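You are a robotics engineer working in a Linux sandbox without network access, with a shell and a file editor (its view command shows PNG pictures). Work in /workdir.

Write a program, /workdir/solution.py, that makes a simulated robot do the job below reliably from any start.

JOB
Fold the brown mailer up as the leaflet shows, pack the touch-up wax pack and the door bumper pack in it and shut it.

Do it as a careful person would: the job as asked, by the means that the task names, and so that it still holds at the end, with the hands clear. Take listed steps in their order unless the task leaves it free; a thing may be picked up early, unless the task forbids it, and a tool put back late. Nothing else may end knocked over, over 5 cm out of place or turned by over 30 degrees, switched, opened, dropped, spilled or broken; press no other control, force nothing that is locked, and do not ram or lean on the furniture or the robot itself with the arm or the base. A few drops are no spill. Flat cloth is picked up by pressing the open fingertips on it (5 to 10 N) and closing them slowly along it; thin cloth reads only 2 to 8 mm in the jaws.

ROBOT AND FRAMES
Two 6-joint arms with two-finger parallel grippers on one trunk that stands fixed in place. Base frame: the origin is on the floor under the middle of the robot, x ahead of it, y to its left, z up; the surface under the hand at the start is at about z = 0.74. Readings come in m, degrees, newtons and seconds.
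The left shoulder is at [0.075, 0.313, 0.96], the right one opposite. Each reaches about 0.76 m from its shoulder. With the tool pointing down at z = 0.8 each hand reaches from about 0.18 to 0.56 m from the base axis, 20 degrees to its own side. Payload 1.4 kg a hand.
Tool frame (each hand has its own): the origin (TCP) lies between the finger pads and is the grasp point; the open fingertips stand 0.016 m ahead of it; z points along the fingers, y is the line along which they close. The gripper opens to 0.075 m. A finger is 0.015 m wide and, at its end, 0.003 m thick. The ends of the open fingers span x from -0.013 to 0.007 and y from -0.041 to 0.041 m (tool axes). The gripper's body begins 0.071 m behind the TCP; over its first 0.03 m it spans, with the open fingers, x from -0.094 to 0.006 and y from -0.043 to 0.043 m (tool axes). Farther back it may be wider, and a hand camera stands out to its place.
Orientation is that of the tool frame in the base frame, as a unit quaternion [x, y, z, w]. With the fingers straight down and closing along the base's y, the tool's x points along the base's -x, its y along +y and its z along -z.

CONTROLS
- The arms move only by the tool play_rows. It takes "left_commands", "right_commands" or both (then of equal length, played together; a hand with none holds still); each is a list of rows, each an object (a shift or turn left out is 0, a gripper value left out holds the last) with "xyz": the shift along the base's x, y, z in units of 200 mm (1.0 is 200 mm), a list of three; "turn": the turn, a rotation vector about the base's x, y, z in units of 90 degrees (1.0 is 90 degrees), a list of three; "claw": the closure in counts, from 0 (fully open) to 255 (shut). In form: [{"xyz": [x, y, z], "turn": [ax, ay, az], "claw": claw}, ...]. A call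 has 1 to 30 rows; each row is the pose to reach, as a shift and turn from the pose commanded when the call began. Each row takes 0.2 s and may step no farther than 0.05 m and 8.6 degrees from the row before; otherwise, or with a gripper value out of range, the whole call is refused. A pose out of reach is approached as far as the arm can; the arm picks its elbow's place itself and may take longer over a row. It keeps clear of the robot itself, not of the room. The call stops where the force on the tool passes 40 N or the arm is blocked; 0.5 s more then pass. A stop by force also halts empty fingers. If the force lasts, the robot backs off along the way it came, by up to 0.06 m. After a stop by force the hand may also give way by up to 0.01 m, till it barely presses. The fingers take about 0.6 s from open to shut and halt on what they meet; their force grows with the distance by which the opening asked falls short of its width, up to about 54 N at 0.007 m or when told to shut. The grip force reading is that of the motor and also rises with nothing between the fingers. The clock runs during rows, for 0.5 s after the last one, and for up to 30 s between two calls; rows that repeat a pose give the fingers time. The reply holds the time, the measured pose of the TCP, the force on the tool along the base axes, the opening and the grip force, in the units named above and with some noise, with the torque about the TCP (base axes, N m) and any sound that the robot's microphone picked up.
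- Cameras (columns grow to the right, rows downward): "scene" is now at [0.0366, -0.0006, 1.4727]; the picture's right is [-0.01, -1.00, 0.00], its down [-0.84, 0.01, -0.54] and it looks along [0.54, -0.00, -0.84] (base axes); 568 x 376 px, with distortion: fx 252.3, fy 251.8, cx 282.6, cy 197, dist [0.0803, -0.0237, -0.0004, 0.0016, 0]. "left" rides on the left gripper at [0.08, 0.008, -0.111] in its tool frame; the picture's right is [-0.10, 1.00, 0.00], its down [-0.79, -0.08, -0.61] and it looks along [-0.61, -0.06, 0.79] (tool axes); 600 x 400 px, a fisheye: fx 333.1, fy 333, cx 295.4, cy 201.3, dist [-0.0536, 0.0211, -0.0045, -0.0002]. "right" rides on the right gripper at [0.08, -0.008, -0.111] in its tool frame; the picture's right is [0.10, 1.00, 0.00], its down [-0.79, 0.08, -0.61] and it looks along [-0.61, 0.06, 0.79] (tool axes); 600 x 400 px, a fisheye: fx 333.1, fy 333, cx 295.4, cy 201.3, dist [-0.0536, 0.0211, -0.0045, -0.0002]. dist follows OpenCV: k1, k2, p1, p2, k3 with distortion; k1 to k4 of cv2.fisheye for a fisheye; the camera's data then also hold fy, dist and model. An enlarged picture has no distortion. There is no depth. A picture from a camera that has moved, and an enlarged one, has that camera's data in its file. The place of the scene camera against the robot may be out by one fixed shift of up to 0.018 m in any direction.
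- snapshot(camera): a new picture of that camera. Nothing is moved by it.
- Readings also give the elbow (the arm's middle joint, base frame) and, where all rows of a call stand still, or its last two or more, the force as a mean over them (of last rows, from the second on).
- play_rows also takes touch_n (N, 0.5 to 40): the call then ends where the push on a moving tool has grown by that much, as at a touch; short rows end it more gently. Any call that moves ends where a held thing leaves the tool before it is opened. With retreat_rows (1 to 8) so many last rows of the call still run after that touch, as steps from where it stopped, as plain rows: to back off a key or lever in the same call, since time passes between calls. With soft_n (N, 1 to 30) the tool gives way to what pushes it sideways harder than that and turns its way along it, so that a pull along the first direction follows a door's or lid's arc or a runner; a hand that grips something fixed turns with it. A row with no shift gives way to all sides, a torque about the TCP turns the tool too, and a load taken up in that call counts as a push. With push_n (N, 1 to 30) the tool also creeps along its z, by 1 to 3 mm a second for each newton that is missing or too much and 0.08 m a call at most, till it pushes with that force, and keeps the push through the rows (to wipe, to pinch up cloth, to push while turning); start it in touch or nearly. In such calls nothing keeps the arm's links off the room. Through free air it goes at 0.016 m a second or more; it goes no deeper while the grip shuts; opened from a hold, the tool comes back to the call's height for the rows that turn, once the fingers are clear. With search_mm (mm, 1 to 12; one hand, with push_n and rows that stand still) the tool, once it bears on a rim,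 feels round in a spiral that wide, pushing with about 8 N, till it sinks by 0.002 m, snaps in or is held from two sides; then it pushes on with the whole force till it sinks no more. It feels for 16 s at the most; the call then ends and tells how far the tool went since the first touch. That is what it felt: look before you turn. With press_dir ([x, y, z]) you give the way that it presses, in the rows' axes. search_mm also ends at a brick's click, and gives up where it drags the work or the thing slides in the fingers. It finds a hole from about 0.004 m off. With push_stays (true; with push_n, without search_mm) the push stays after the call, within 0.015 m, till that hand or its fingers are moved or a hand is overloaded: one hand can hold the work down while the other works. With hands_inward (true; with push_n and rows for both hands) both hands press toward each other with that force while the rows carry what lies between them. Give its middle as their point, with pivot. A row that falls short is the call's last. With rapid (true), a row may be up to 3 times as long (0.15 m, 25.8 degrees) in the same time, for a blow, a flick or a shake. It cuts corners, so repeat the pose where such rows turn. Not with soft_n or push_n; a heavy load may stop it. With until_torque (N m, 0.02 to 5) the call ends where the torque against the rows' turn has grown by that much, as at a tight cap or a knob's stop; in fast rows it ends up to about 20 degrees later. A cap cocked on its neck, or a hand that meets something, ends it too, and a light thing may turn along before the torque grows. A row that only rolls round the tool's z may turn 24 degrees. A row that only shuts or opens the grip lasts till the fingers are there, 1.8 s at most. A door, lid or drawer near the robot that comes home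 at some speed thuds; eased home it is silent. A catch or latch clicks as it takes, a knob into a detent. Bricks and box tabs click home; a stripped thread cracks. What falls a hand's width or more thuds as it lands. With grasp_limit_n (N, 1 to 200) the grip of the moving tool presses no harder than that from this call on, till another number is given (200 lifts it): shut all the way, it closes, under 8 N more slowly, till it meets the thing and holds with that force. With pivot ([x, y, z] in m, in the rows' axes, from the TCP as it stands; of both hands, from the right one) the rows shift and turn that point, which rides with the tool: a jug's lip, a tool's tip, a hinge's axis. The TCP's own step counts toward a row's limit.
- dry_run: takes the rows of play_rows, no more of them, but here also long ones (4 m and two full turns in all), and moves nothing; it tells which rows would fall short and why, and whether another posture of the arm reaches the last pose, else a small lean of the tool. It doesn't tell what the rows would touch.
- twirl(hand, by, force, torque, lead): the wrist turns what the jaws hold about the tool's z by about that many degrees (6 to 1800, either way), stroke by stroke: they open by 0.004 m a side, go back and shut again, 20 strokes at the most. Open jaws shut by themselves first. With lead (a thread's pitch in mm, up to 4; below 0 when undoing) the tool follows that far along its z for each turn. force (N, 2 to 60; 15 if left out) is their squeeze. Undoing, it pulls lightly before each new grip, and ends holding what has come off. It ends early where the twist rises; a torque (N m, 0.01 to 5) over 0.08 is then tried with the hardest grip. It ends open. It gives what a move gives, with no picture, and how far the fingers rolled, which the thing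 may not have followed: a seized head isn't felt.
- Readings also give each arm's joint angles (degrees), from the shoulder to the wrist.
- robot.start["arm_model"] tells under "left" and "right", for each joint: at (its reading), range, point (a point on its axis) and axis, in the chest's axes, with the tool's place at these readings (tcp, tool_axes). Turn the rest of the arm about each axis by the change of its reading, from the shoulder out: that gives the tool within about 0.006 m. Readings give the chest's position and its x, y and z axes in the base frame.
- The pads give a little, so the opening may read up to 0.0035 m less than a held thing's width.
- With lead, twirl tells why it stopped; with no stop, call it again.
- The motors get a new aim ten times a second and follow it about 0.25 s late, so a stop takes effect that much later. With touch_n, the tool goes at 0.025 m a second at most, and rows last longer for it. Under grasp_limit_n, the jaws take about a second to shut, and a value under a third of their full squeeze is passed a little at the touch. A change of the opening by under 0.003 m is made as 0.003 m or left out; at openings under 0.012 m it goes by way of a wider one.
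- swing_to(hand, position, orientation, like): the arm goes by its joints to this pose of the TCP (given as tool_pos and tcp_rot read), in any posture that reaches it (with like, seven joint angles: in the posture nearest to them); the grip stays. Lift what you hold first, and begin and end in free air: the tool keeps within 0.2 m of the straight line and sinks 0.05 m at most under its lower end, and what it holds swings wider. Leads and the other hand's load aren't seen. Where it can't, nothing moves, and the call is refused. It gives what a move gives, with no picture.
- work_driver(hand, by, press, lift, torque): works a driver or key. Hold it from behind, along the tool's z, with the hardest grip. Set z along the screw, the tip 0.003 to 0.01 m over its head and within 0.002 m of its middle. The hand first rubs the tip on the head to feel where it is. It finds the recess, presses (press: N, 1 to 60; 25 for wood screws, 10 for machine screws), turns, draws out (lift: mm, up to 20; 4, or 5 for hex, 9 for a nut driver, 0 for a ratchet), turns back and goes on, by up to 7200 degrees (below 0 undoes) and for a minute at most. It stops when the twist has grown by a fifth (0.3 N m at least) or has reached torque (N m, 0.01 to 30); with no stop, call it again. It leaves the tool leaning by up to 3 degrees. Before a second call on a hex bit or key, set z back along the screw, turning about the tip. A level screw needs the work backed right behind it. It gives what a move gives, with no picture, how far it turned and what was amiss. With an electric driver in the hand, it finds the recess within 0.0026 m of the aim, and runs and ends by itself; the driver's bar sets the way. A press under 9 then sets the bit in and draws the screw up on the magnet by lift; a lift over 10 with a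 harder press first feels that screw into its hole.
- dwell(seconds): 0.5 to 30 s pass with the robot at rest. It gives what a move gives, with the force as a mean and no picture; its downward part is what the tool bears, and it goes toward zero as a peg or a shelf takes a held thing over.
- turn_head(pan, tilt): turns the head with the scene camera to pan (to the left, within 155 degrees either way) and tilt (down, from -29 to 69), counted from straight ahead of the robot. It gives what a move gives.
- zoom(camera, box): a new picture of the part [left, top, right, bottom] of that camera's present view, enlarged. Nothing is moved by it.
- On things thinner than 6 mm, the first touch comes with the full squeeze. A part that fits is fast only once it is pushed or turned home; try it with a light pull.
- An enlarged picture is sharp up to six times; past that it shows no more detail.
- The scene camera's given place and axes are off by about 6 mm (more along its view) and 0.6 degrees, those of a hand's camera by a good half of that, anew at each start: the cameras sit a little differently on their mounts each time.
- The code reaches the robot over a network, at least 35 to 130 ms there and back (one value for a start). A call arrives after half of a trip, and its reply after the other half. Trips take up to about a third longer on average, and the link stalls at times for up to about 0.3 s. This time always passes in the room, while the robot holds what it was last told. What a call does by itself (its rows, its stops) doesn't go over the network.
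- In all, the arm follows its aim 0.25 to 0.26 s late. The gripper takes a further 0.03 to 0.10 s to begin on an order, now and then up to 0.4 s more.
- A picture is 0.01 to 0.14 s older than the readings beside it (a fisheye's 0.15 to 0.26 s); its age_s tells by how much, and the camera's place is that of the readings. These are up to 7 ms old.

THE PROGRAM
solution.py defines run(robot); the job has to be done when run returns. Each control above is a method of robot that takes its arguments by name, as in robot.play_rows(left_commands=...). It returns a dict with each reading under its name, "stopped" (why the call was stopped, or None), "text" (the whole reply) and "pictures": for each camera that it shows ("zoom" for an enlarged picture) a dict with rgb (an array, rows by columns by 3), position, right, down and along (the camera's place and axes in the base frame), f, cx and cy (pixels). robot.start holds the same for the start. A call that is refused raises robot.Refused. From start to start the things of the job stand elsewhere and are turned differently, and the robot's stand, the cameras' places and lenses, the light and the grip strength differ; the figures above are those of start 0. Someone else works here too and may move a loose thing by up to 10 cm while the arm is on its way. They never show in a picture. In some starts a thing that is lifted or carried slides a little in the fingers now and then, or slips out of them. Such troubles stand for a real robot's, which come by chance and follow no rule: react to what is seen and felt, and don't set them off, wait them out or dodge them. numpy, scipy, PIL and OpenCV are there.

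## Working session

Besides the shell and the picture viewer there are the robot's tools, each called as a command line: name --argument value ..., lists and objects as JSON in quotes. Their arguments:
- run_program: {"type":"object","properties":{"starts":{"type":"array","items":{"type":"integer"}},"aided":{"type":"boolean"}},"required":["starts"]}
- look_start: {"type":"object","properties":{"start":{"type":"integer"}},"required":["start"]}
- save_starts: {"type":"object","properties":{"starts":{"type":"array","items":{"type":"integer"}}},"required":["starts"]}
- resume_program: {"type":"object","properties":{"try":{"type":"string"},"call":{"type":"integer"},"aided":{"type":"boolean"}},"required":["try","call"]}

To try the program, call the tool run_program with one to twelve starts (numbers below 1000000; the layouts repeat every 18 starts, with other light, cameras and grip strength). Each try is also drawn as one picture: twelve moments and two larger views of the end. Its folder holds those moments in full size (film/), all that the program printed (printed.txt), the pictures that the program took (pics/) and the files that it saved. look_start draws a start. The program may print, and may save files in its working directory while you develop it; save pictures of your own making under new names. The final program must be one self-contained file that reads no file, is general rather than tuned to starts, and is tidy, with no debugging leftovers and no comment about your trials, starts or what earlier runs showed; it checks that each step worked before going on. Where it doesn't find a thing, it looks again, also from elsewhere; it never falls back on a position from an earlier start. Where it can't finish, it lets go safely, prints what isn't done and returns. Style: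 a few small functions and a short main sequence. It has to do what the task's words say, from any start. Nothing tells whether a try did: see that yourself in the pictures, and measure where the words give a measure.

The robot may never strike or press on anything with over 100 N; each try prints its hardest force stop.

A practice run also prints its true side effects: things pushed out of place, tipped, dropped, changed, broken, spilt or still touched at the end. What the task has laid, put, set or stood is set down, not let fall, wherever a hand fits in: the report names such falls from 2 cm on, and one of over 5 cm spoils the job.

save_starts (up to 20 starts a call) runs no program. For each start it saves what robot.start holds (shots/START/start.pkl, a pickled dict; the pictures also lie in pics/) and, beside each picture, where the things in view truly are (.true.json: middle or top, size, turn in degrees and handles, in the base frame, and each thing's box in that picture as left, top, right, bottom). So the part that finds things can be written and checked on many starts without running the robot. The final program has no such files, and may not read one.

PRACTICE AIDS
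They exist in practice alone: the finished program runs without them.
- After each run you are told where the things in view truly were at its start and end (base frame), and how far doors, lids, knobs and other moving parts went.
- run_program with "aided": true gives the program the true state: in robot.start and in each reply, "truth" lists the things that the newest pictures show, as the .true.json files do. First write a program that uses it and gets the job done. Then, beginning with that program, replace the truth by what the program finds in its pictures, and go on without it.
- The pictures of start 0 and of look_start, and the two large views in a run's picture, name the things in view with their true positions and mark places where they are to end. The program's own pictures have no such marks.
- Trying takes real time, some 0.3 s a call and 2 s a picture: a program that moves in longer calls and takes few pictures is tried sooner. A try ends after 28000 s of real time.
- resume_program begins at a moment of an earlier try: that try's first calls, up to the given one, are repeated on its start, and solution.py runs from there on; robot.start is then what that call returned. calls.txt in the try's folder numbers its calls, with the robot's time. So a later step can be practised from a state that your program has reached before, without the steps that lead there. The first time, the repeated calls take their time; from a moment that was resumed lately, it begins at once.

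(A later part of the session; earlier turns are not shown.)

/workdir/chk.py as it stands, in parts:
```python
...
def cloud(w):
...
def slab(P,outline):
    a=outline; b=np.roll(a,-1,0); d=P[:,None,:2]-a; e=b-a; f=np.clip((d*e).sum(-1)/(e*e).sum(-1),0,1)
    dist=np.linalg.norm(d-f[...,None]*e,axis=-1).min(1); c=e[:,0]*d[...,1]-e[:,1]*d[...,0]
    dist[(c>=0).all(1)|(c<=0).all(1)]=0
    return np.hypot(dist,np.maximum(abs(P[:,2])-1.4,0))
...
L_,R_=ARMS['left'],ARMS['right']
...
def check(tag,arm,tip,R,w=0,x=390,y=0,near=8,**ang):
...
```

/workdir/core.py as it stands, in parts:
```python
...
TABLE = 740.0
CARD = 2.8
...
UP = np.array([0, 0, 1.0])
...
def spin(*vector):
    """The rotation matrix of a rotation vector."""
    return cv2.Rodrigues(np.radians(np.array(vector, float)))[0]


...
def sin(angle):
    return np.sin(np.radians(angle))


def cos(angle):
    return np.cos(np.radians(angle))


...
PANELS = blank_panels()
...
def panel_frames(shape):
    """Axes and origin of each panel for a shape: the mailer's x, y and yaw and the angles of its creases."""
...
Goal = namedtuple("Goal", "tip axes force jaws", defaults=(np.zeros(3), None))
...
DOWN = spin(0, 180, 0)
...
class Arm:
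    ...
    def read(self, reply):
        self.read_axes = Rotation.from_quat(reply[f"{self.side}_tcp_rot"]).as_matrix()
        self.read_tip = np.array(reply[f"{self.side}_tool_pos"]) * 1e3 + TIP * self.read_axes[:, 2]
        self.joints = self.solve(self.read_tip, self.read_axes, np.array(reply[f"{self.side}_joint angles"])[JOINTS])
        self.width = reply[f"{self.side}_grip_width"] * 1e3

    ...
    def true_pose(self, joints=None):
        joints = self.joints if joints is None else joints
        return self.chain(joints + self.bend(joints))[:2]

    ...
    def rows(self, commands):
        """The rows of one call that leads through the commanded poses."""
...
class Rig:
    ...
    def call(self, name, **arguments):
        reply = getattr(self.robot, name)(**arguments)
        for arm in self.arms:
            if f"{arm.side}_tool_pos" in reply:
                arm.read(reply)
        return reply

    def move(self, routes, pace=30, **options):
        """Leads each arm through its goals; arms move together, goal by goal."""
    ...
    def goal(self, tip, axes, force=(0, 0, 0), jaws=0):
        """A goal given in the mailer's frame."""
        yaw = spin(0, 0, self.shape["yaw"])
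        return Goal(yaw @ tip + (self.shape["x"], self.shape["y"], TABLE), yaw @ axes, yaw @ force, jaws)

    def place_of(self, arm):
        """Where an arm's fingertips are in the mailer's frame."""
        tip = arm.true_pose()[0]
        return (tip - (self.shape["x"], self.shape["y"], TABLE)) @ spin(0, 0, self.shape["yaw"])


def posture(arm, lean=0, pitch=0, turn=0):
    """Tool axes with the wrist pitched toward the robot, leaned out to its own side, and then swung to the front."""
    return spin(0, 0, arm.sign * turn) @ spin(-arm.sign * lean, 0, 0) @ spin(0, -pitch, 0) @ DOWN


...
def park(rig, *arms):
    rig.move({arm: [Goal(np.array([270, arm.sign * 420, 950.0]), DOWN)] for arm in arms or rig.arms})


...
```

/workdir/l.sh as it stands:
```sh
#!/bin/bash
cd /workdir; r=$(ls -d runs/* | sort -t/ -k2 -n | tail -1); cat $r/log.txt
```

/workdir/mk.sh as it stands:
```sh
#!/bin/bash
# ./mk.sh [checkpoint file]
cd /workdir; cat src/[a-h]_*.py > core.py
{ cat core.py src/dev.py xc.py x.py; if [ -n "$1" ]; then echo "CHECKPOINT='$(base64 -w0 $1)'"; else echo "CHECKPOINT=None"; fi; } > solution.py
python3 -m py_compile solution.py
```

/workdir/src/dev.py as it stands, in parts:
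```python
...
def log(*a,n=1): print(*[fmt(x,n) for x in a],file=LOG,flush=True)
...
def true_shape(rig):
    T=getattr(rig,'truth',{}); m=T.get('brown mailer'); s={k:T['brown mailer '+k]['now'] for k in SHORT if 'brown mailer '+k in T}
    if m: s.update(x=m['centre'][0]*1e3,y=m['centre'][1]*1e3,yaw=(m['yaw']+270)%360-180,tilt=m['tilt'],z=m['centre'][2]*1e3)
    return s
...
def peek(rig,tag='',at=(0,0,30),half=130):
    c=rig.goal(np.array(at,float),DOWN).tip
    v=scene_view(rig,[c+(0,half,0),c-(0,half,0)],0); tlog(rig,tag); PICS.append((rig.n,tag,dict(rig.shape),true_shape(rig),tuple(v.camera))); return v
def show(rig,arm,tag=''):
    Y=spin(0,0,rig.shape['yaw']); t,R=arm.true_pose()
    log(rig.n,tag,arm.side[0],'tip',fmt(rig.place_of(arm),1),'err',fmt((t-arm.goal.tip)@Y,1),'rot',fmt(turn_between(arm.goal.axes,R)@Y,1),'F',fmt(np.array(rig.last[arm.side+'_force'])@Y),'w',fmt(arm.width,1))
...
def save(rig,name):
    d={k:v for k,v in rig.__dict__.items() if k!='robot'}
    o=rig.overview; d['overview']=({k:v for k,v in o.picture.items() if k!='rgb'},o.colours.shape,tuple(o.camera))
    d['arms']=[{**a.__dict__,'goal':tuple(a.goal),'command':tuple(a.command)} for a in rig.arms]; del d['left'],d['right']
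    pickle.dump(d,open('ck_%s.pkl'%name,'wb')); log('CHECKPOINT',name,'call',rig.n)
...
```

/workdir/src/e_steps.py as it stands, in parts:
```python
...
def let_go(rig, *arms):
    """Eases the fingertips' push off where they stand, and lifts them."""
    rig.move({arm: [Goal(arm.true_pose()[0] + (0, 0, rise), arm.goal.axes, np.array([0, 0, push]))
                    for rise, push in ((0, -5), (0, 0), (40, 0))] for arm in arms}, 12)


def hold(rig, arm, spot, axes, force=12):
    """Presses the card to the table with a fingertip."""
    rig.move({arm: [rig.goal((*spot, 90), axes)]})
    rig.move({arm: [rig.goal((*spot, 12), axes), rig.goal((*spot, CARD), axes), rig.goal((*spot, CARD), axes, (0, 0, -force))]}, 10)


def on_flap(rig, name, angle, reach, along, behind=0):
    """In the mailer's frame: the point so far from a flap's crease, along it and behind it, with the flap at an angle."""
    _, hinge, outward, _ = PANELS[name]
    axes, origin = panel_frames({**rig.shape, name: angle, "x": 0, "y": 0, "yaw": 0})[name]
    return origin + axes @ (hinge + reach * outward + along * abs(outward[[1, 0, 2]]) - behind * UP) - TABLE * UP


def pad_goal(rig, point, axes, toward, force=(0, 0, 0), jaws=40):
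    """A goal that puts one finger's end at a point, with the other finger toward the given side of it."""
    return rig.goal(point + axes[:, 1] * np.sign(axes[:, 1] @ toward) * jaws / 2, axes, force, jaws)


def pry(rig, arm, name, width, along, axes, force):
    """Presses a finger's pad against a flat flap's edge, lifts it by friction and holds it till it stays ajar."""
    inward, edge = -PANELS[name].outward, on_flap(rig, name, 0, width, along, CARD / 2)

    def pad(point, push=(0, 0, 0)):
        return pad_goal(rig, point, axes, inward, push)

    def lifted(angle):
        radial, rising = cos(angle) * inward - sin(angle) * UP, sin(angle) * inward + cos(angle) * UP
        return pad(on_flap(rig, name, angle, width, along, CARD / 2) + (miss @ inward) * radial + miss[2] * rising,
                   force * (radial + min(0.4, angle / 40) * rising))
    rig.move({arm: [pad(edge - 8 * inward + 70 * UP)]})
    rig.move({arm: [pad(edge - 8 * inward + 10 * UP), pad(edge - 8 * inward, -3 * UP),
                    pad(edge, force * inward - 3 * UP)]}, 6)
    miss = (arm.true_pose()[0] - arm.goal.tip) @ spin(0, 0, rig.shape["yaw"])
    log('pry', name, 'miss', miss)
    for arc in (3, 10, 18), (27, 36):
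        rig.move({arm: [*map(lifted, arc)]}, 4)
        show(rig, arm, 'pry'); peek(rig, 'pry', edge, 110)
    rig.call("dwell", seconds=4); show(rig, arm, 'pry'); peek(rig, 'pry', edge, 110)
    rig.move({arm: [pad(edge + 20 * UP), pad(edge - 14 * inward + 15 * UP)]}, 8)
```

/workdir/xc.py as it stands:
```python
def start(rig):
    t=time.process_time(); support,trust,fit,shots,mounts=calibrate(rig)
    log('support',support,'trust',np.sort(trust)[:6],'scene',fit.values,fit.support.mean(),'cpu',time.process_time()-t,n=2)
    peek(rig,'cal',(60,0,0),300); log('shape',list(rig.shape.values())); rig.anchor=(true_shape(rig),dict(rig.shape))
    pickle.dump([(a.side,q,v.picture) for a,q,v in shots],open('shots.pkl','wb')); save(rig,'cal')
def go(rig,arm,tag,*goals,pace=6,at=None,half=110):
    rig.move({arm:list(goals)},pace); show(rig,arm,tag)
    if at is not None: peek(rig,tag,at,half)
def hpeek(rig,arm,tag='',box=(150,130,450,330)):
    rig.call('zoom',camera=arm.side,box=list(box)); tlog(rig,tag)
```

View /workdir/tmp/a.png

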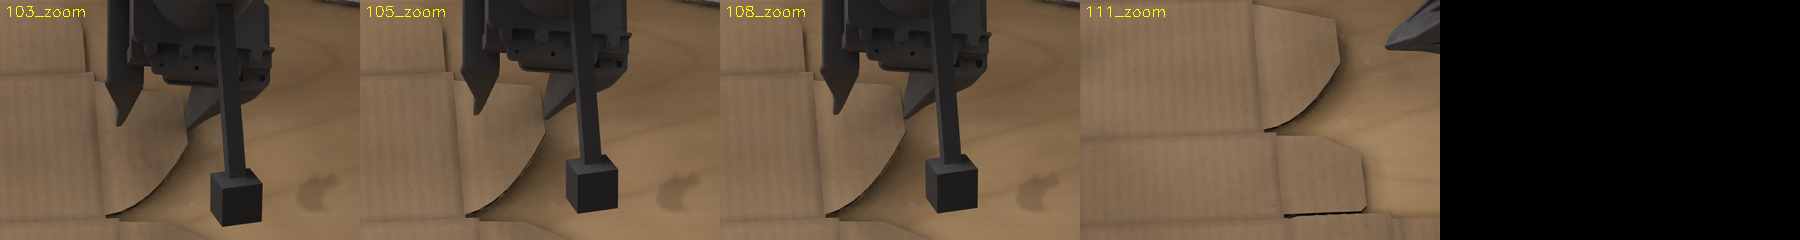

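```bash
cd /workdir; python3 - <<'EOF'
s=open('src/e_steps.py').read()
a=s.index('def pry(')
s=s[:a]+'''def pry(rig, arm, name, width, along, axes, force):
    """Lifts a flat flap's edge by the friction of a finger's pad till it stays ajar, then gets the pad under it."""
    inward, edge = -PANELS[name].outward, on_flap(rig, name, 0, width, along, CARD / 2)

    def pad(point, push=(0, 0, 0)):
        return pad_goal(rig, point, axes, inward, push)

    def lifted(angle):
        radial, rising = cos(angle) * inward - sin(angle) * UP, sin(angle) * inward + cos(angle) * UP
        return pad(on_flap(rig, name, angle, width, along, CARD / 2) + (miss @ inward) * radial + miss[2] * rising,
                   force * (radial + min(0.5, angle / 30) * rising))
    landing = [pad(edge - 8 * inward + 10 * UP), pad(edge - 8 * inward, -3 * UP)]
    rig.move({arm: [pad(edge - 8 * inward + 70 * UP)]})
    rig.move({arm: [*landing, pad(edge, force * inward - 3 * UP)]}, 6)
    start = rig.place_of(arm)
    miss = (arm.true_pose()[0] - arm.goal.tip) @ spin(0, 0, rig.shape["yaw"])
    log('pry', name, 'miss', miss)
    for arc in (3, 10, 20), (28,), (36,), (44,), (52,):
        rig.move({arm: [*map(lifted, arc)]}, 4)
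        log('  ', arc[-1], rig.place_of(arm) - start); peek(rig, 'pry', edge, 110)
        if rig.place_of(arm)[2] - start[2] > 0.4 * width + 2:
            break
    rig.call("dwell", seconds=4); show(rig, arm, 'pry'); peek(rig, 'pry', edge, 110)
    rig.move({arm: [pad(edge - 10 * inward + 20 * UP), *landing, pad(edge, 2 * inward - 2 * UP)]}, 6)
    show(rig, arm, 'bite'); peek(rig, 'bite', edge, 110)


def sweep(rig, arm, name, reach, along, angles, axes, force=3):
    """Pushes a flap that is ajar through the angles with a finger's pad."""
    inward = -PANELS[name].outward
    rig.move({arm: [pad_goal(rig, on_flap(rig, name, angle, reach, along, CARD / 2), axes, inward,
                             force * (sin(angle) * inward + cos(angle) * UP)) for angle in angles]}, 6)
'''
open('src/e_steps.py','w').write(s)
EOF
cat > x.py <<'EOF'
def experiment(rig):
    L,R=rig.arms; at=(110,-80,30); G=rig.goal
    hold(rig,L,(175,55),posture(L,10,15,0),17); show(rig,L,'hold')
    ax=posture(R,10,20); W='right lid wing'
    pry(rig,R,W,53.4,190,ax,7)
    sweep(rig,R,W,45,190,(5,20,35,50,65),ax); peek(rig,'sweep',at); rig.call('dwell',seconds=2)
    go(rig,R,'off',pad_goal(rig,np.array([188,-145,35]),ax,(0,1,0)),pad_goal(rig,np.array([188,-160,60]),ax,(0,1,0)),G((170,-165,50),posture(R,50,10,20)),pace=15,at=at)
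    let_go(rig,L); hold(rig,L,(0,50),posture(L,0,15,-90),15); save(rig,'wing')
    if true_shape(rig)[W]<7: return
    go(rig,R,'under',G((170,-150,8),posture(R,50,0,25)),G((168,-145,0),posture(R,50,0,25),(0,0,-1.5)),G((150,-96,0),posture(R,50,0,25),(0,1,-1.5)),G((148,-92,3),posture(R,50,0,25)),pace=6,at=at)
    def wall(a,r,v,under,*p): return G(on_flap(rig,'back wall',a,r,v,under),posture(R,*p))
    go(rig,R,'a20',wall(10,90,-89,0,50,0,25),wall(20,90,-87,2,52,0,25),pace=4,at=at)
    go(rig,R,'a45',wall(32,88,-82,5,55,0,22),wall(45,85,-75,7,55,0,15),pace=5,at=at)
    go(rig,R,'a70',wall(58,80,-72,8,55,0,8),wall(70,75,-70,8,55,0,0),at=at)
    go(rig,R,'a85',wall(78,62,-70,9,55,0,0),wall(85,52,-70,8,55,0,0),at=at); save(rig,'a85')
EOF
./mk.sh runs/023_start11/ck_slid.pkl
```

```text
(no output)
```

resume_program --try "023_start11" --call 75 --aided true

```text
start 11: the program ran to its end; ended at 165 s after 34 calls; force stops 0; side effects: care box is still touched; picture: runs/025_start11/film.png
truly, at the start (base frame, m): brown mailer middle [0.404, -0.057, 0.741], turned -54.0 degrees; touch-up wax pack middle [0.473, 0.249, 0.749], turned 162.0 degrees; brown mailer inside top [0.407, -0.055, 0.743], turned -54.0 degrees; door bumper pack middle [0.513, -0.408, 0.749], turned 157.0 degrees; black bar pull middle [0.531, 0.65, 0.825], turned -95.0 degrees; cabinet hinge carton middle [0.37, 0.73, 0.832], turned 180.0 degrees; brown mailer right front ear middle [0.402, -0.201, 0.741], turned to -0.0 degrees (shut 90.0, open 0.0); brown mailer left lid wing middle [0.482, 0.131, 0.741], turned to 0.0 degrees (shut 90.0, open 0.0); brown mailer left inner wall middle [0.289, 0.099, 0.741], turned to 0.0 degrees (shut 90.0, open 0.0)
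truly, at the end (base frame, m): brown mailer middle [0.386, 0.009, 0.741], turned -87.0 degrees; touch-up wax pack middle [0.473, 0.249, 0.749], turned 162.0 degrees; brown mailer inside top [0.39, 0.01, 0.743], turned -87.0 degrees; door bumper pack middle [0.513, -0.408, 0.749], turned 157.0 degrees; brown mailer right back ear middle [0.479, -0.1, 0.742], turned to 0.0 degrees (shut 90.0, open 0.0); brown mailer left outer wall middle [0.379, 0.134, 0.742], turned to 0.0 degrees (shut 90.0, open 0.0); brown mailer right outer wall middle [0.394, -0.115, 0.742], turned to 0.0 degrees (shut 90.0, open 0.0); brown mailer back wall middle [0.474, 0.015, 0.742], turned to 0.2 degrees (shut 90.0, open 0.0); brown mailer left wall top middle [0.377, 0.169, 0.742], turned to -0.0 degrees (shut 90.0, open 0.0); brown mailer front wall middle [0.299, 0.004, 0.742], turned to 0.0 degrees (shut 90.0, open 0.0); brown mailer left front ear middle [0.293, 0.119, 0.742], turned to 0.0 degrees (shut 90.0, open 0.0); brown mailer left back ear middle [0.466, 0.129, 0.742], turned to 0.0 degrees (shut 90.0, open 0.0); brown mailer right wall top middle [0.396, -0.15, 0.742], turned to -0.0 degrees (shut 90.0, open 0.0); brown mailer right lid wing middle [0.567, -0.08, 0.756], turned to 37.9 degrees (shut 90.0, open 0.0); brown mailer right inner wall middle [0.398, -0.184, 0.742], turned to 0.0 degrees (shut 90.0, open 0.0); brown mailer left inner wall middle [0.375, 0.203, 0.742], turned to 0.0 degrees (shut 90.0, open 0.0)
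truly, parts that move: brown mailer right front ear turns from 90 (shut) to 0 (open) degrees: -0 at the start, -0 to -0 on the way, 0 at the end; brown mailer left lid wing turns from 90 (shut) to 0 (open) degrees: 0 at the start, 0 to 0.1 on the way, 0.1 at the end; brown mailer left inner wall turns from 90 (shut) to 0 (open) degrees: 0 at the start, 0 to 0 on the way, 0 at the end; brown mailer right inner wall turns from 90 (shut) to 0 (open) degrees: 0 at the start, 0 to 0 on the way, 0 at the end; brown mailer right wall top turns from 90 (shut) to 0 (open) degrees: -0 at the start, -0 to -0 on the way, -0 at the end; brown mailer left wall top turns from 90 (shut) to 0 (open) degrees: -0 at the start, -0 to -0 on the way, -0 at the end; brown mailer left front ear turns from 90 (shut) to 0 (open) degrees: 0 at the start, 0 to 0 on the way, 0 at the end; brown mailer right outer wall turns from 90 (shut) to 0 (open) degrees: -0 at the start, -0 to -0 on the way, 0 at the end
```

```bash
cd /workdir; ./l.sh; python3 tools.py last 4 400 -8:
```

```text
77 hold l tip 171.6 57.6 -0.3 err -3.4 2.6 -3.1 rot 0.8 0.4 0.1 F -1 1 17 w 0.0
pry right lid wing miss -6.6 6.8 1.1
   20 3.3 2.6 11.3
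81 pry TRUE 386 10 3  rw=9
   28 3.4 3.8 14.9
83 pry TRUE 386 10 3  rw=13
   36 3.8 5.3 19.6
85 pry TRUE 386 10 3  rw=19
   44 3.6 8.5 26.6
87 pry TRUE 386 10 3  rw=30
88 pry r tip 187.0 -99.9 32.7 err -3.0 -3.5 -4.3 rot -0.9 1.0 0.2 F -1 -9 0 w 40.7
89 pry TRUE 386 10 3  rw=30
90 bite r tip 184.7 -110.0 4.9 err -5.3 6.0 1.4 rot 0.4 1.0 0.2 F -4 -4 3 w 40.1
91 bite TRUE 386 10 3  rw=10
93 sweep TRUE 386 9 3  rw=72
95 off r tip 170.7 -165.1 48.3 err 0.7 -0.1 -1.7 rot -0.1 0.1 0.1 F 3 1 1 w 0.0
96 off TRUE 386 9 3  rw=38
CHECKPOINT wing call 99
100 under r tip 153.4 -94.8 3.8 err 5.4 -2.8 0.8 rot -0.2 -1.0 -0.5 F 3 -1 -1 w 0.0
101 under TRUE 386 9 3  rw=40
102 a20 r tip 141.1 -91.7 18.7 err -0.7 -4.7 -11.6 rot -1.5 0.7 -0.7 F 9 0 -6 w 0.0
103 a20 TRUE 386 9 3  B=5 rw=51
104 a45 r tip 121.7 -75.2 51.4 err 0.0 -0.2 -5.1 rot -0.7 0.3 -0.4 F -0 -0 -2 w 0.0
105 a45 TRUE 386 9 3  rw=38
106 a70 r tip 90.4 -69.9 68.4 err 0.6 0.1 -0.7 rot -0.4 -0.2 -0.0 F -5 -0 1 w 0.0
107 a70 TRUE 386 9 3  rw=38
108 a85 r tip 67.5 -70.9 49.1 err -1.6 -0.9 -3.4 rot -0.5 0.6 -0.1 F 6 -1 -3 w 0.0
109 a85 TRUE 386 9 3  rw=38
CHECKPOINT a85 call 109
runs/025_start11 8
```

View /workdir/tmp/a.png

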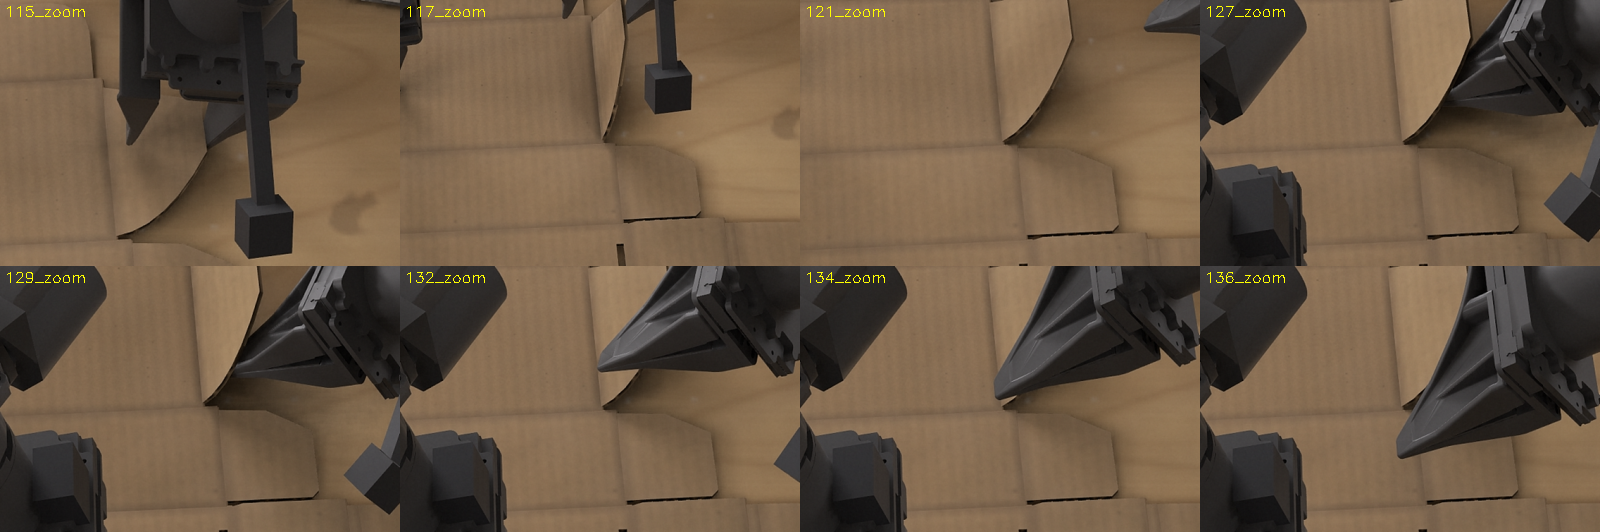

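```bash
cd /workdir
cat > x.py <<'EOF'
def experiment(rig):
    L,R=rig.arms; at=(90,-60,50); G=rig.goal
    hold(rig,L,(175,55),posture(L,10,15,0),17); show(rig,L,'hold')
    ax=posture(R,10,20); W='right lid wing'
    pry(rig,R,W,53.4,190,ax,7)
    sweep(rig,R,W,45,190,(5,20,35,50,65),ax)
    def handle(a,l,jaws=0,f=0):
        rig.shape.update({'back wall':a,'lid':l}); p=on_flap(rig,W,80,22,170)
        return G(p,spin(0,-(a+l),0)@posture(R,10,15),f*np.array([-sin(a),0,cos(a)]),jaws)
    go(rig,R,'pinch',handle(0,0,30),handle(0,0),handle(0,0),handle(0,0),at=at)
    let_go(rig,L); hold(rig,L,(0,50),posture(L,0,15,-90),15); save(rig,'wing')
    for a in 20,40,60,80,100:
        go(rig,R,'a%d'%a,handle(a-10,5-a/2,0,3),handle(a,-a/2,0,3),at=at,half=170)
EOF
sed -i "s/; peek(rig, 'pry', edge, 110)//; s/; peek(rig, 'bite', edge, 110)//" src/e_steps.py
./mk.sh runs/023_start11/ck_slid.pkl
```

```text
(no output)
```

resume_program --try "023_start11" --call 75 --aided true

```text
start 11: the program ran to its end; ended at 157 s after 26 calls; force stops 0; side effects: care box is still touched; care box right dust is still touched; picture: runs/026_start11/film.png
truly, at the start (base frame, m): brown mailer middle [0.404, -0.057, 0.741], turned -54.0 degrees; touch-up wax pack middle [0.473, 0.249, 0.749], turned 162.0 degrees; brown mailer inside top [0.407, -0.055, 0.743], turned -54.0 degrees; door bumper pack middle [0.513, -0.408, 0.749], turned 157.0 degrees; black bar pull middle [0.531, 0.65, 0.825], turned -95.0 degrees; cabinet hinge carton middle [0.37, 0.73, 0.832], turned 180.0 degrees; brown mailer right front ear middle [0.402, -0.201, 0.741], turned to -0.0 degrees (shut 90.0, open 0.0); brown mailer left lid wing middle [0.482, 0.131, 0.741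], turned to 0.0 degrees (shut 90.0, open 0.0); brown mailer left inner wall middle [0.289, 0.099, 0.741], turned to 0.0 degrees (shut 90.0, open 0.0)
truly, at the end (base frame, m): brown mailer middle [0.373, 0.006, 0.743], turned -94.0 degrees; touch-up wax pack middle [0.473, 0.249, 0.749], turned 162.0 degrees; brown mailer inside top [0.377, 0.005, 0.744], turned -94.0 degrees; door bumper pack middle [0.513, -0.408, 0.749], turned 157.0 degrees; brown mailer right lid wing middle [0.474, -0.087, 0.854], turned to 78.5 degrees (shut 90.0, open 0.0); brown mailer left outer wall middle [0.382, 0.13, 0.742], turned to 0.9 degrees (shut 90.0, open 0.0); brown mailer back wall middle [0.446, 0.001, 0.769], turned to 56.8 degrees (shut 90.0, open 0.0); brown mailer left back ear middle [0.454, 0.115, 0.766], turned to 0.1 degrees (shut 90.0, open 0.0); brown mailer right back ear middle [0.437, -0.114, 0.769], turned to 0.0 degrees (shut 90.0, open 0.0); brown mailer lid middle [0.498, -0.002, 0.838], turned to -6.0 degrees (shut 90.0, open 0.0); brown mailer left wall top middle [0.385, 0.165, 0.742], turned to -0.0 degrees (shut 90.0, open 0.0); brown mailer front wall middle [0.285, 0.012, 0.743], turned to 0.0 degrees (shut 90.0, open 0.0); brown mailer left front ear middle [0.295, 0.127, 0.742], turned to 1.4 degrees (shut 90.0, open 0.0); brown mailer tuck flap middle [0.55, -0.006, 0.902], turned to 0.1 degrees (shut 90.0, open 0.0); brown mailer left inner wall middle [0.387, 0.199, 0.742], turned to 0.0 degrees (shut 90.0, open 0.0); brown mailer right outer wall middle [0.363, -0.119, 0.744], turned to -0.0 degrees (shut 90.0, open 0.0)
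truly, parts that move: brown mailer right front ear turns from 90 (shut) to 0 (open) degrees: -0 at the start, -0 to -0 on the way, 0 at the end; brown mailer left lid wing turns from 90 (shut) to 0 (open) degrees: 0 at the start, 0 to 0.1 on the way, 0.1 at the end; brown mailer left inner wall turns from 90 (shut) to 0 (open) degrees: 0 at the start, 0 to 0 on the way, 0 at the end; brown mailer right inner wall turns from 90 (shut) to 0 (open) degrees: 0 at the start, 0 to 0 on the way, 0 at the end; brown mailer right wall top turns from 90 (shut) to 0 (open) degrees: -0 at the start, -0 to -0 on the way, -0 at the end; brown mailer left wall top turns from 90 (shut) to 0 (open) degrees: -0 at the start, -0 to -0 on the way, -0 at the end; brown mailer left front ear turns from 90 (shut) to 0 (open) degrees: 0 at the start, 0 to 1.5 on the way, 1.4 at the end; brown mailer right outer wall turns from 90 (shut) to 0 (open) degrees: -0 at the start, -0 to -0 on the way, -0 at the end
```

```bash
cd /workdir; ./l.sh; python3 tools.py last 3 480 -6:
```

```text
77 hold l tip 171.6 57.6 -0.3 err -3.4 2.6 -3.1 rot 0.8 0.4 0.1 F -1 1 17 w 0.0
pry right lid wing miss -6.6 6.8 1.1
   20 3.8 2.7 12.9
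   28 3.5 3.9 15.2
   36 4.3 5.8 21.1
   44 4.1 8.7 26.5
84 pry r tip 187.2 -99.6 32.8 err -2.8 -3.3 -4.2 rot -0.7 1.0 -0.1 F -1 -9 0 w 40.7
85 bite r tip 182.9 -110.8 4.5 err -7.1 5.2 1.0 rot 0.0 1.1 0.4 F -8 -4 2 w 40.1
87 pinch r tip 174.7 -84.6 29.9 err 4.7 1.5 6.8 rot 1.3 -0.6 -0.2 F -3 -3 4 w 2.1
88 pinch TRUE 386 10 3  rw=79
CHECKPOINT wing call 91
92 a20 r tip 166.3 -84.0 52.2 err 4.6 2.1 -0.8 rot 0.1 -0.7 0.0 F 9 3 -4 w 2.1
93 a20 TRUE 386 10 3  B=9 L=1 rw=80
94 a40 r tip 150.4 -87.7 74.5 err 5.6 -1.6 -4.9 rot -0.3 -0.7 -1.0 F 9 2 -4 w 2.1
95 a40 TRUE 384 9 2  B=21 L=-1 rw=81
96 a60 r tip 127.4 -92.3 97.5 err 6.4 -6.2 -2.3 rot -0.3 -0.9 -2.1 F 8 2 -5 w 2.1
97 a60 TRUE 381 7 0 tilt 1 z 744.0 B=34 lfe=1 lo=1 L=-4 rw=80
98 a80 r tip 100.6 -96.5 114.3 err 8.2 -10.3 2.0 rot 0.1 -1.4 -3.2 F 8 1 -4 w 2.1
99 a80 TRUE 377 5 -2 tilt 2 z 744.0 B=47 lfe=2 lo=2 L=-6 rw=79
100 a100 r tip 72.5 -99.7 121.7 err 10.8 -13.6 5.8 rot 1.2 -1.8 -4.7 F 7 -1 -3 w 2.1
101 a100 TRUE 373 6 -4 tilt 1 z 743.0 B=57 lfe=1 L=-6 rw=78
runs/026_start11 6
```

View /workdir/tmp/a.png

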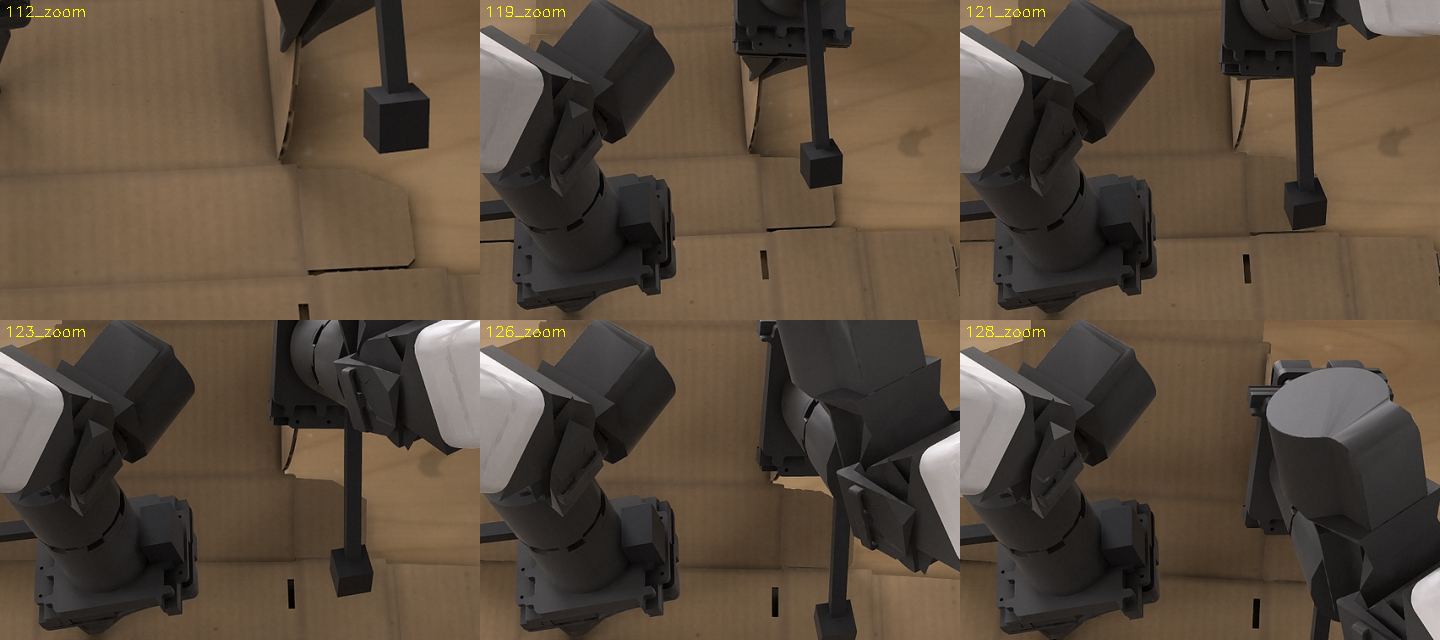

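```bash
cd /workdir
cat > d2.py <<'EOF'
from chk import *
print(L_.limits.T)
for v in -10,30:
  for p in (-20,10,-90),(-28,10,-90),(-35,10,-90),(-30,25,-90),(-25,20,-70):
    check(str(p),L_,np.array([-46,v,3.]),posture(L_,*p),x=378,near=12,B=140,rw=50)
def wall(a,r,v,under):
    return np.array([56.6+r*cos(a)+under*sin(a),v,1.4+r*sin(a)-under*cos(a)])
for a,r,v,u,p in (50,70,-100,30,(50,0,0)),(50,70,-65,25,(50,0,0)),(55,66,-65,12,(50,0,0)),(70,60,-62,9,(50,0,0)),(90,55,-60,7,(50,0,0)),(115,55,-55,5,(45,0,0)),(140,55,-55,3,(40,0,0)):
    check('a%d'%a,R_,wall(a,r,v,u),posture(R_,*p),x=378,near=10,B=a,rw=50)
EOF
python3 d2.py
```

```text
[[-148.  -88.    2.  -88.    2. -118.]
 [ 173.  118.  175.   88.  178.  118.]]
(-20, 10, -90) [-46 -10   3] | floor:fin7 tip0, F:fin8 tip7, L:cam0 fin0 rail0 wrist0, T:cam0 rail0 wrist0, lw:cam0, rw:fin0 rail0 | low 68 xmin 217 wrist x255 z886 | j4 margin 77 
(-28, 10, -90) [-46 -10   3] | floor:fin6 tip0, F:fin7 tip6, L:cam8 fin4 rail0 wrist0, T:cam0 fin10 rail0 wrist0, lw:cam11, rw:fin0 rail0 | low 58 xmin 186 wrist x229 z878 | j5 margin 70 
(-35, 10, -90) [-46 -10   3] | floor:fin5 tip0, F:fin6 tip5, L:rail0 wrist7, T:cam11 rail0 wrist0, rw:fin6 rail2 | low 48 xmin 161 wrist x209 z868 | j5 margin 63 
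(-30, 25, -90) [-46 -10   3] | floor:fin4 tip0, F:fin6 tip6, L:cam12 fin4 rail0 wrist0, T:cam3 fin1 rail0 wrist0 | low 48 xmin 179 wrist x215 z874 | j4 margin 65 
(-25, 20, -70) [-46 -10   3] | floor:fin5 tip0, F:fin5 tip4, L:cam11 fin0 rail0 wrist0, T:cam0 fin8 rail0 wrist0, rw:fin1 rail0 | low 57 xmin 188 wrist x234 z882 | j5 margin 69 
(-20, 10, -90) [-46  30   3] | floor:fin7 tip0, F:fin8 tip7, L:cam0 fin0 rail0 wrist0, T:cam0 fin11 rail0 wrist0, lw:cam3 | low 68 xmin 217 wrist x253 z886 | j6 margin 78 
(-28, 10, -90) [-46  30   3] | floor:fin6 tip0, F:fin7 tip6, L:cam8 fin3 rail0 wrist0, T:cam0 fin9 rail0 wrist0 | low 58 xmin 186 wrist x227 z878 | j5 margin 71 
(-35, 10, -90) [-46  30   3] | floor:fin5 tip0, F:fin6 tip5, L:rail0 wrist7, T:cam11 rail0 wrist0 | low 48 xmin 161 wrist x207 z868 | j5 margin 64 
(-30, 25, -90) [-46  30   3] | floor:fin4 tip0, F:fin6 tip6, L:cam12 fin4 rail0 wrist0, T:cam3 fin1 rail0 wrist0, lw:rail3 | low 48 xmin 179 wrist x212 z875 | j4 margin 60 
(-25, 20, -70) [-46  30   3] | floor:fin5 tip0, F:fin5 tip4, L:cam11 fin0 rail0 wrist0, T:cam0 fin8 rail0 wrist0 | low 57 xmin 188 wrist x232 z882 | j5 margin 71 
a50        [ 125 -100   36] |  | low 59 xmin 408 wrist x536 z870 | j5 margin 39 
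a50        [121 -65  39] | L:fin2, rw:fin1 rail0 | low 62 xmin 404 wrist x526 z873 | j5 margin 39 
a55        [104 -65  49] | B:fin4 tip4, L:fin0 tip1, rw:fin0 rail0 | low 72 xmin 387 wrist x509 z883 | j5 margin 39 
a70        [ 86 -62  55] | B:fin0 tip0, L:fin0 tip0, rbe:fin9, rw:fin0 rail0 | low 78 xmin 369 wrist x490 z889 | j5 margin 40 
a90        [ 64 -60  56] | B:fin0 tip0, L:fin0 tip0, rbe:fin8, rw:fin0 | low 79 xmin 347 wrist x466 z891 | j5 margin 40 
a115       [ 38 -55  53] | B:fin0 tip0, L:fin0 tip0, rw:fin5 | low 84 xmin 321 wrist x441 z897 | j5 margin 45 
a140       [ 16 -55  39] | B:fin2 tip0, L:fin1 tip0 | low 78 xmin 299 wrist x420 z892 | j5 margin 50 
```

```bash
cd /workdir; cat > d2.py <<'EOF'
from chk import *
def maxB(arm,tip,R,w=0):
    C,Lb=cloud(w); P=C@R.T+tip+(0,0,TABLE)
    for B in range(90,146):
        for n,(ax,o) in panel_frames({'x':0,'y':0,'yaw':0,'back wall':B,'right lid wing':48}).items():
            if n in('lid','tuck flap','left lid wing','left back ear','back wall','right lid wing') and slab((P-o)@ax,PANELS[n].outline).min()<1.5: return B,n
for tip,p in [((-48,25),(l,pi,-90)) for l in (0,-10,-20,-25,-30) for pi in (0,10)]+[((-48,60),(50,0,0)),((-48,75),(55,10,20)),((-48,75),(55,0,30)),((-48,60),(55,0,45)),((-75,75),(55,0,20)),((-100,60),(55,0,20))]:
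    print(tip,p,maxB(L_,np.array([*tip,3.]),posture(L_,*p)))
EOF
python3 d2.py
cat > x.py <<'EOF'
def dry(rig,arm,tip,ax):
    c=arm.command; g=Goal(np.array(tip,float),ax); rows=arm.rows([Goal(g.tip+60*UP,ax),g]); arm.command=c
    r=rig.robot.dry_run(**{arm.side+'_commands':rows}); rig.n+=1; t=r['text']
    return 'body' if 'body' in t else 'joint' if 'at its end' in t else 'other' if 'short' in t else 'ok'
def experiment(rig):
    L,R=rig.arms; at=(90,-60,50); G=rig.goal; W='right lid wing'
    def handle(a,pitch,jaws=0,f=0):
        rig.shape.update({'back wall':a}); p=on_flap(rig,W,80,26,172)
        return G(p,spin(0,-a,0)@spin(10,0,0)@spin(0,a-pitch,0)@DOWN,f*np.array([-sin(a),0,cos(a)]),jaws)
    rig.move({R:[handle(0,15,0)]},grasp_limit_n=15); show(rig,R,'light')
    for a in 20,40,60,80,100:
        go(rig,R,'a%d'%a,handle(a-10,15+(a-10)/2,0,3),handle(a,15+a/2,0,3),at=at,half=170)
    rig.call('dwell',seconds=5); show(rig,R,'dwell'); save(rig,'a100')
    rig.move({R:[handle(90,60,0,1),handle(75,55,0,0),handle(75,55,30,0)]},6); peek(rig,'open',at,170)
    g=R.goal; go(rig,R,'out',Goal(g.tip-50*g.axes[:,2],g.axes),pace=12); let_go(rig,L); park(rig); peek(rig,'rest',at,170); save(rig,'rest')
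    for p in (-15,0,-90),(-20,0,-90),(-25,0,-90),(-30,0,-90),(-25,15,-90),(55,0,30),(55,0,45):
        log(p,[(x,dry(rig,L,(x,25 if p[0]<0 else 70,743),posture(L,*p))) for x in (300,315,330,345)])
EOF
./mk.sh runs/026_start11/ck_wing.pkl
```

```text
(-48, 25) (0, 0, -90) (109, 'tuck flap')
(-48, 25) (0, 10, -90) (109, 'tuck flap')
(-48, 25) (-10, 0, -90) (118, 'tuck flap')
(-48, 25) (-10, 10, -90) (118, 'tuck flap')
(-48, 25) (-20, 0, -90) (127, 'tuck flap')
(-48, 25) (-20, 10, -90) (127, 'tuck flap')
(-48, 25) (-25, 0, -90) (131, 'tuck flap')
(-48, 25) (-25, 10, -90) (131, 'tuck flap')
(-48, 25) (-30, 0, -90) (135, 'tuck flap')
(-48, 25) (-30, 10, -90) (135, 'lid')
(-48, 60) (50, 0, 0) (95, 'left lid wing')
(-48, 75) (55, 10, 20) (134, 'left lid wing')
(-48, 75) (55, 0, 30) (136, 'left lid wing')
(-48, 60) (55, 0, 45) (137, 'left lid wing')
(-75, 75) (55, 0, 20) (138, 'left lid wing')
(-100, 60) (55, 0, 20) (133, 'left lid wing')
```

resume_program --try "026_start11" --call 91 --aided true

```text
start 11: the program ran to its end; ended at 181 s after 46 calls; force stops 0; side effects: none; picture: runs/027_start11/film.png
truly, at the start (base frame, m): brown mailer middle [0.404, -0.057, 0.741], turned -54.0 degrees; touch-up wax pack middle [0.473, 0.249, 0.749], turned 162.0 degrees; brown mailer inside top [0.407, -0.055, 0.743], turned -54.0 degrees; door bumper pack middle [0.513, -0.408, 0.749], turned 157.0 degrees; black bar pull middle [0.531, 0.65, 0.825], turned -95.0 degrees; cabinet hinge carton middle [0.37, 0.73, 0.832], turned 180.0 degrees; brown mailer right front ear middle [0.402, -0.201, 0.741], turned to -0.0 degrees (shut 90.0, open 0.0); brown mailer left lid wing middle [0.482, 0.131, 0.741], turned to 0.0 degrees (shut 90.0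, open 0.0); brown mailer left inner wall middle [0.289, 0.099, 0.741], turned to 0.0 degrees (shut 90.0, open 0.0)
truly, at the end (base frame, m): brown mailer middle [0.378, 0.012, 0.742], turned -92.0 degrees; touch-up wax pack middle [0.473, 0.249, 0.749], turned 162.0 degrees; brown mailer inside top [0.382, 0.012, 0.743], turned -92.0 degrees; door bumper pack middle [0.513, -0.408, 0.749], turned 157.0 degrees; brown mailer right inner wall middle [0.372, -0.182, 0.742], turned to 0.0 degrees (shut 90.0, open 0.0); brown mailer left inner wall middle [0.385, 0.206, 0.742], turned to 0.0 degrees (shut 90.0, open 0.0); cabinet hinge carton middle [0.37, 0.73, 0.832], turned 180.0 degrees; brown mailer right wall top middle [0.373, -0.148, 0.742], turned to -0.0 degrees (shut 90.0, open 0.0); brown mailer left wall top middle [0.383, 0.172, 0.742], turned to -0.0 degrees (shut 90.0, open 0.0); black bar pull middle [0.531, 0.65, 0.825], turned -95.0 degrees; brown mailer left front ear middle [0.295, 0.129, 0.742], turned to 0.1 degrees (shut 90.0, open 0.0); brown mailer right outer wall middle [0.374, -0.113, 0.742], turned to 0.0 degrees (shut 90.0, open 0.0); brown mailer right front ear middle [0.288, -0.1, 0.742], turned to 0.0 degrees (shut 90.0, open 0.0); brown mailer left outer wall middle [0.382, 0.137, 0.742], turned to 0.0 degrees (shut 90.0, open 0.0); brown mailer right back ear middle [0.456, -0.106, 0.758], turned to 0.0 degrees (shut 90.0, open 0.0); brown mailer right lid wing middle [0.52, -0.091, 0.822], turned to 46.6 degrees (shut 90.0, open 0.0)
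truly, parts that move: brown mailer right front ear turns from 90 (shut) to 0 (open) degrees: -0 at the start, -0 to -0 on the way, 0 at the end; brown mailer left lid wing turns from 90 (shut) to 0 (open) degrees: 0 at the start, 0 to 0.1 on the way, 0.1 at the end; brown mailer left inner wall turns from 90 (shut) to 0 (open) degrees: 0 at the start, 0 to 0 on the way, 0 at the end; brown mailer right inner wall turns from 90 (shut) to 0 (open) degrees: 0 at the start, 0 to 0 on the way, 0 at the end; brown mailer right wall top turns from 90 (shut) to 0 (open) degrees: -0 at the start, -0 to -0 on the way, -0 at the end; brown mailer left wall top turns from 90 (shut) to 0 (open) degrees: -0 at the start, -0 to -0 on the way, -0 at the end; brown mailer left front ear turns from 90 (shut) to 0 (open) degrees: 0 at the start, 0 to 0.1 on the way, 0.1 at the end; brown mailer right outer wall turns from 90 (shut) to 0 (open) degrees: -0 at the start, -0 to -0 on the way, 0 at the end
```

```bash
cd /workdir; ./l.sh; python3 tools.py last 3 480 -3:
```

```text
92 light r tip 176.3 -85.5 31.5 err 4.3 1.3 4.5 rot 1.1 -0.2 -0.1 F 7 3 1 w 2.5
93 a20 r tip 160.6 -84.4 61.6 err 4.3 2.4 -3.4 rot 0.6 -0.8 -0.5 F 7 2 -4 w 2.7
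94 a20 TRUE 386 10 3  B=14 rw=80
95 a40 r tip 131.6 -86.0 92.6 err 3.1 0.8 -2.6 rot 0.4 -0.2 -0.6 F 7 1 -7 w 2.7
96 a40 TRUE 385 9 3  B=32 L=1 rw=80
97 a60 r tip 94.3 -87.6 112.8 err 2.2 -0.7 -1.3 rot 0.8 -0.1 -1.0 F 9 3 -4 w 2.7
98 a60 TRUE 385 9 2  B=52 L=1 rw=81
99 a80 r tip 53.1 -88.7 120.1 err 1.7 -1.8 0.6 rot 1.0 -0.0 -1.1 F 7 0 -2 w 2.7
100 a80 TRUE 385 9 2  B=71 L=1 rw=81
101 play_rows None ['the left forearm leant on something, up to 5 N']
101 a100 r tip 20.1 -90.5 117.9 err 8.7 -3.6 7.3 rot 2.6 -1.5 -3.1 F 7 -3 3 w 3.0
102 a100 TRUE 376 11 -3  B=76 L=7 rw=79 T=-6
103 dwell None ['the left forearm leant on something, up to 5 N']
103 dwell r tip 19.8 -90.6 118.0 err 8.5 -3.8 7.4 rot 2.5 -1.6 -3.2 F 5 -1 3 w 3.0
CHECKPOINT a100 call 103
105 open TRUE 378 12 -2  B=56 L=3 rw=70 T=-1
106 out r tip 20.8 -95.3 147.9 err -0.7 -0.3 -0.1 rot -0.1 -0.2 -0.2 F 4 1 -0 w 30.2
109 rest TRUE 378 12 -2  rw=47
CHECKPOINT rest call 109
-15 0 -90 300 ok 315 ok 330 ok 345 ok
-20 0 -90 300 ok 315 ok 330 ok 345 ok
-25 0 -90 300 ok 315 ok 330 ok 345 ok
-30 0 -90 300 ok 315 ok 330 ok 345 ok
-25 15 -90 300 ok 315 ok 330 ok 345 ok
55 0 30 300 body 315 ok 330 ok 345 ok
55 0 45 300 body 315 body 330 ok 345 ok
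runs/027_start11 3
```

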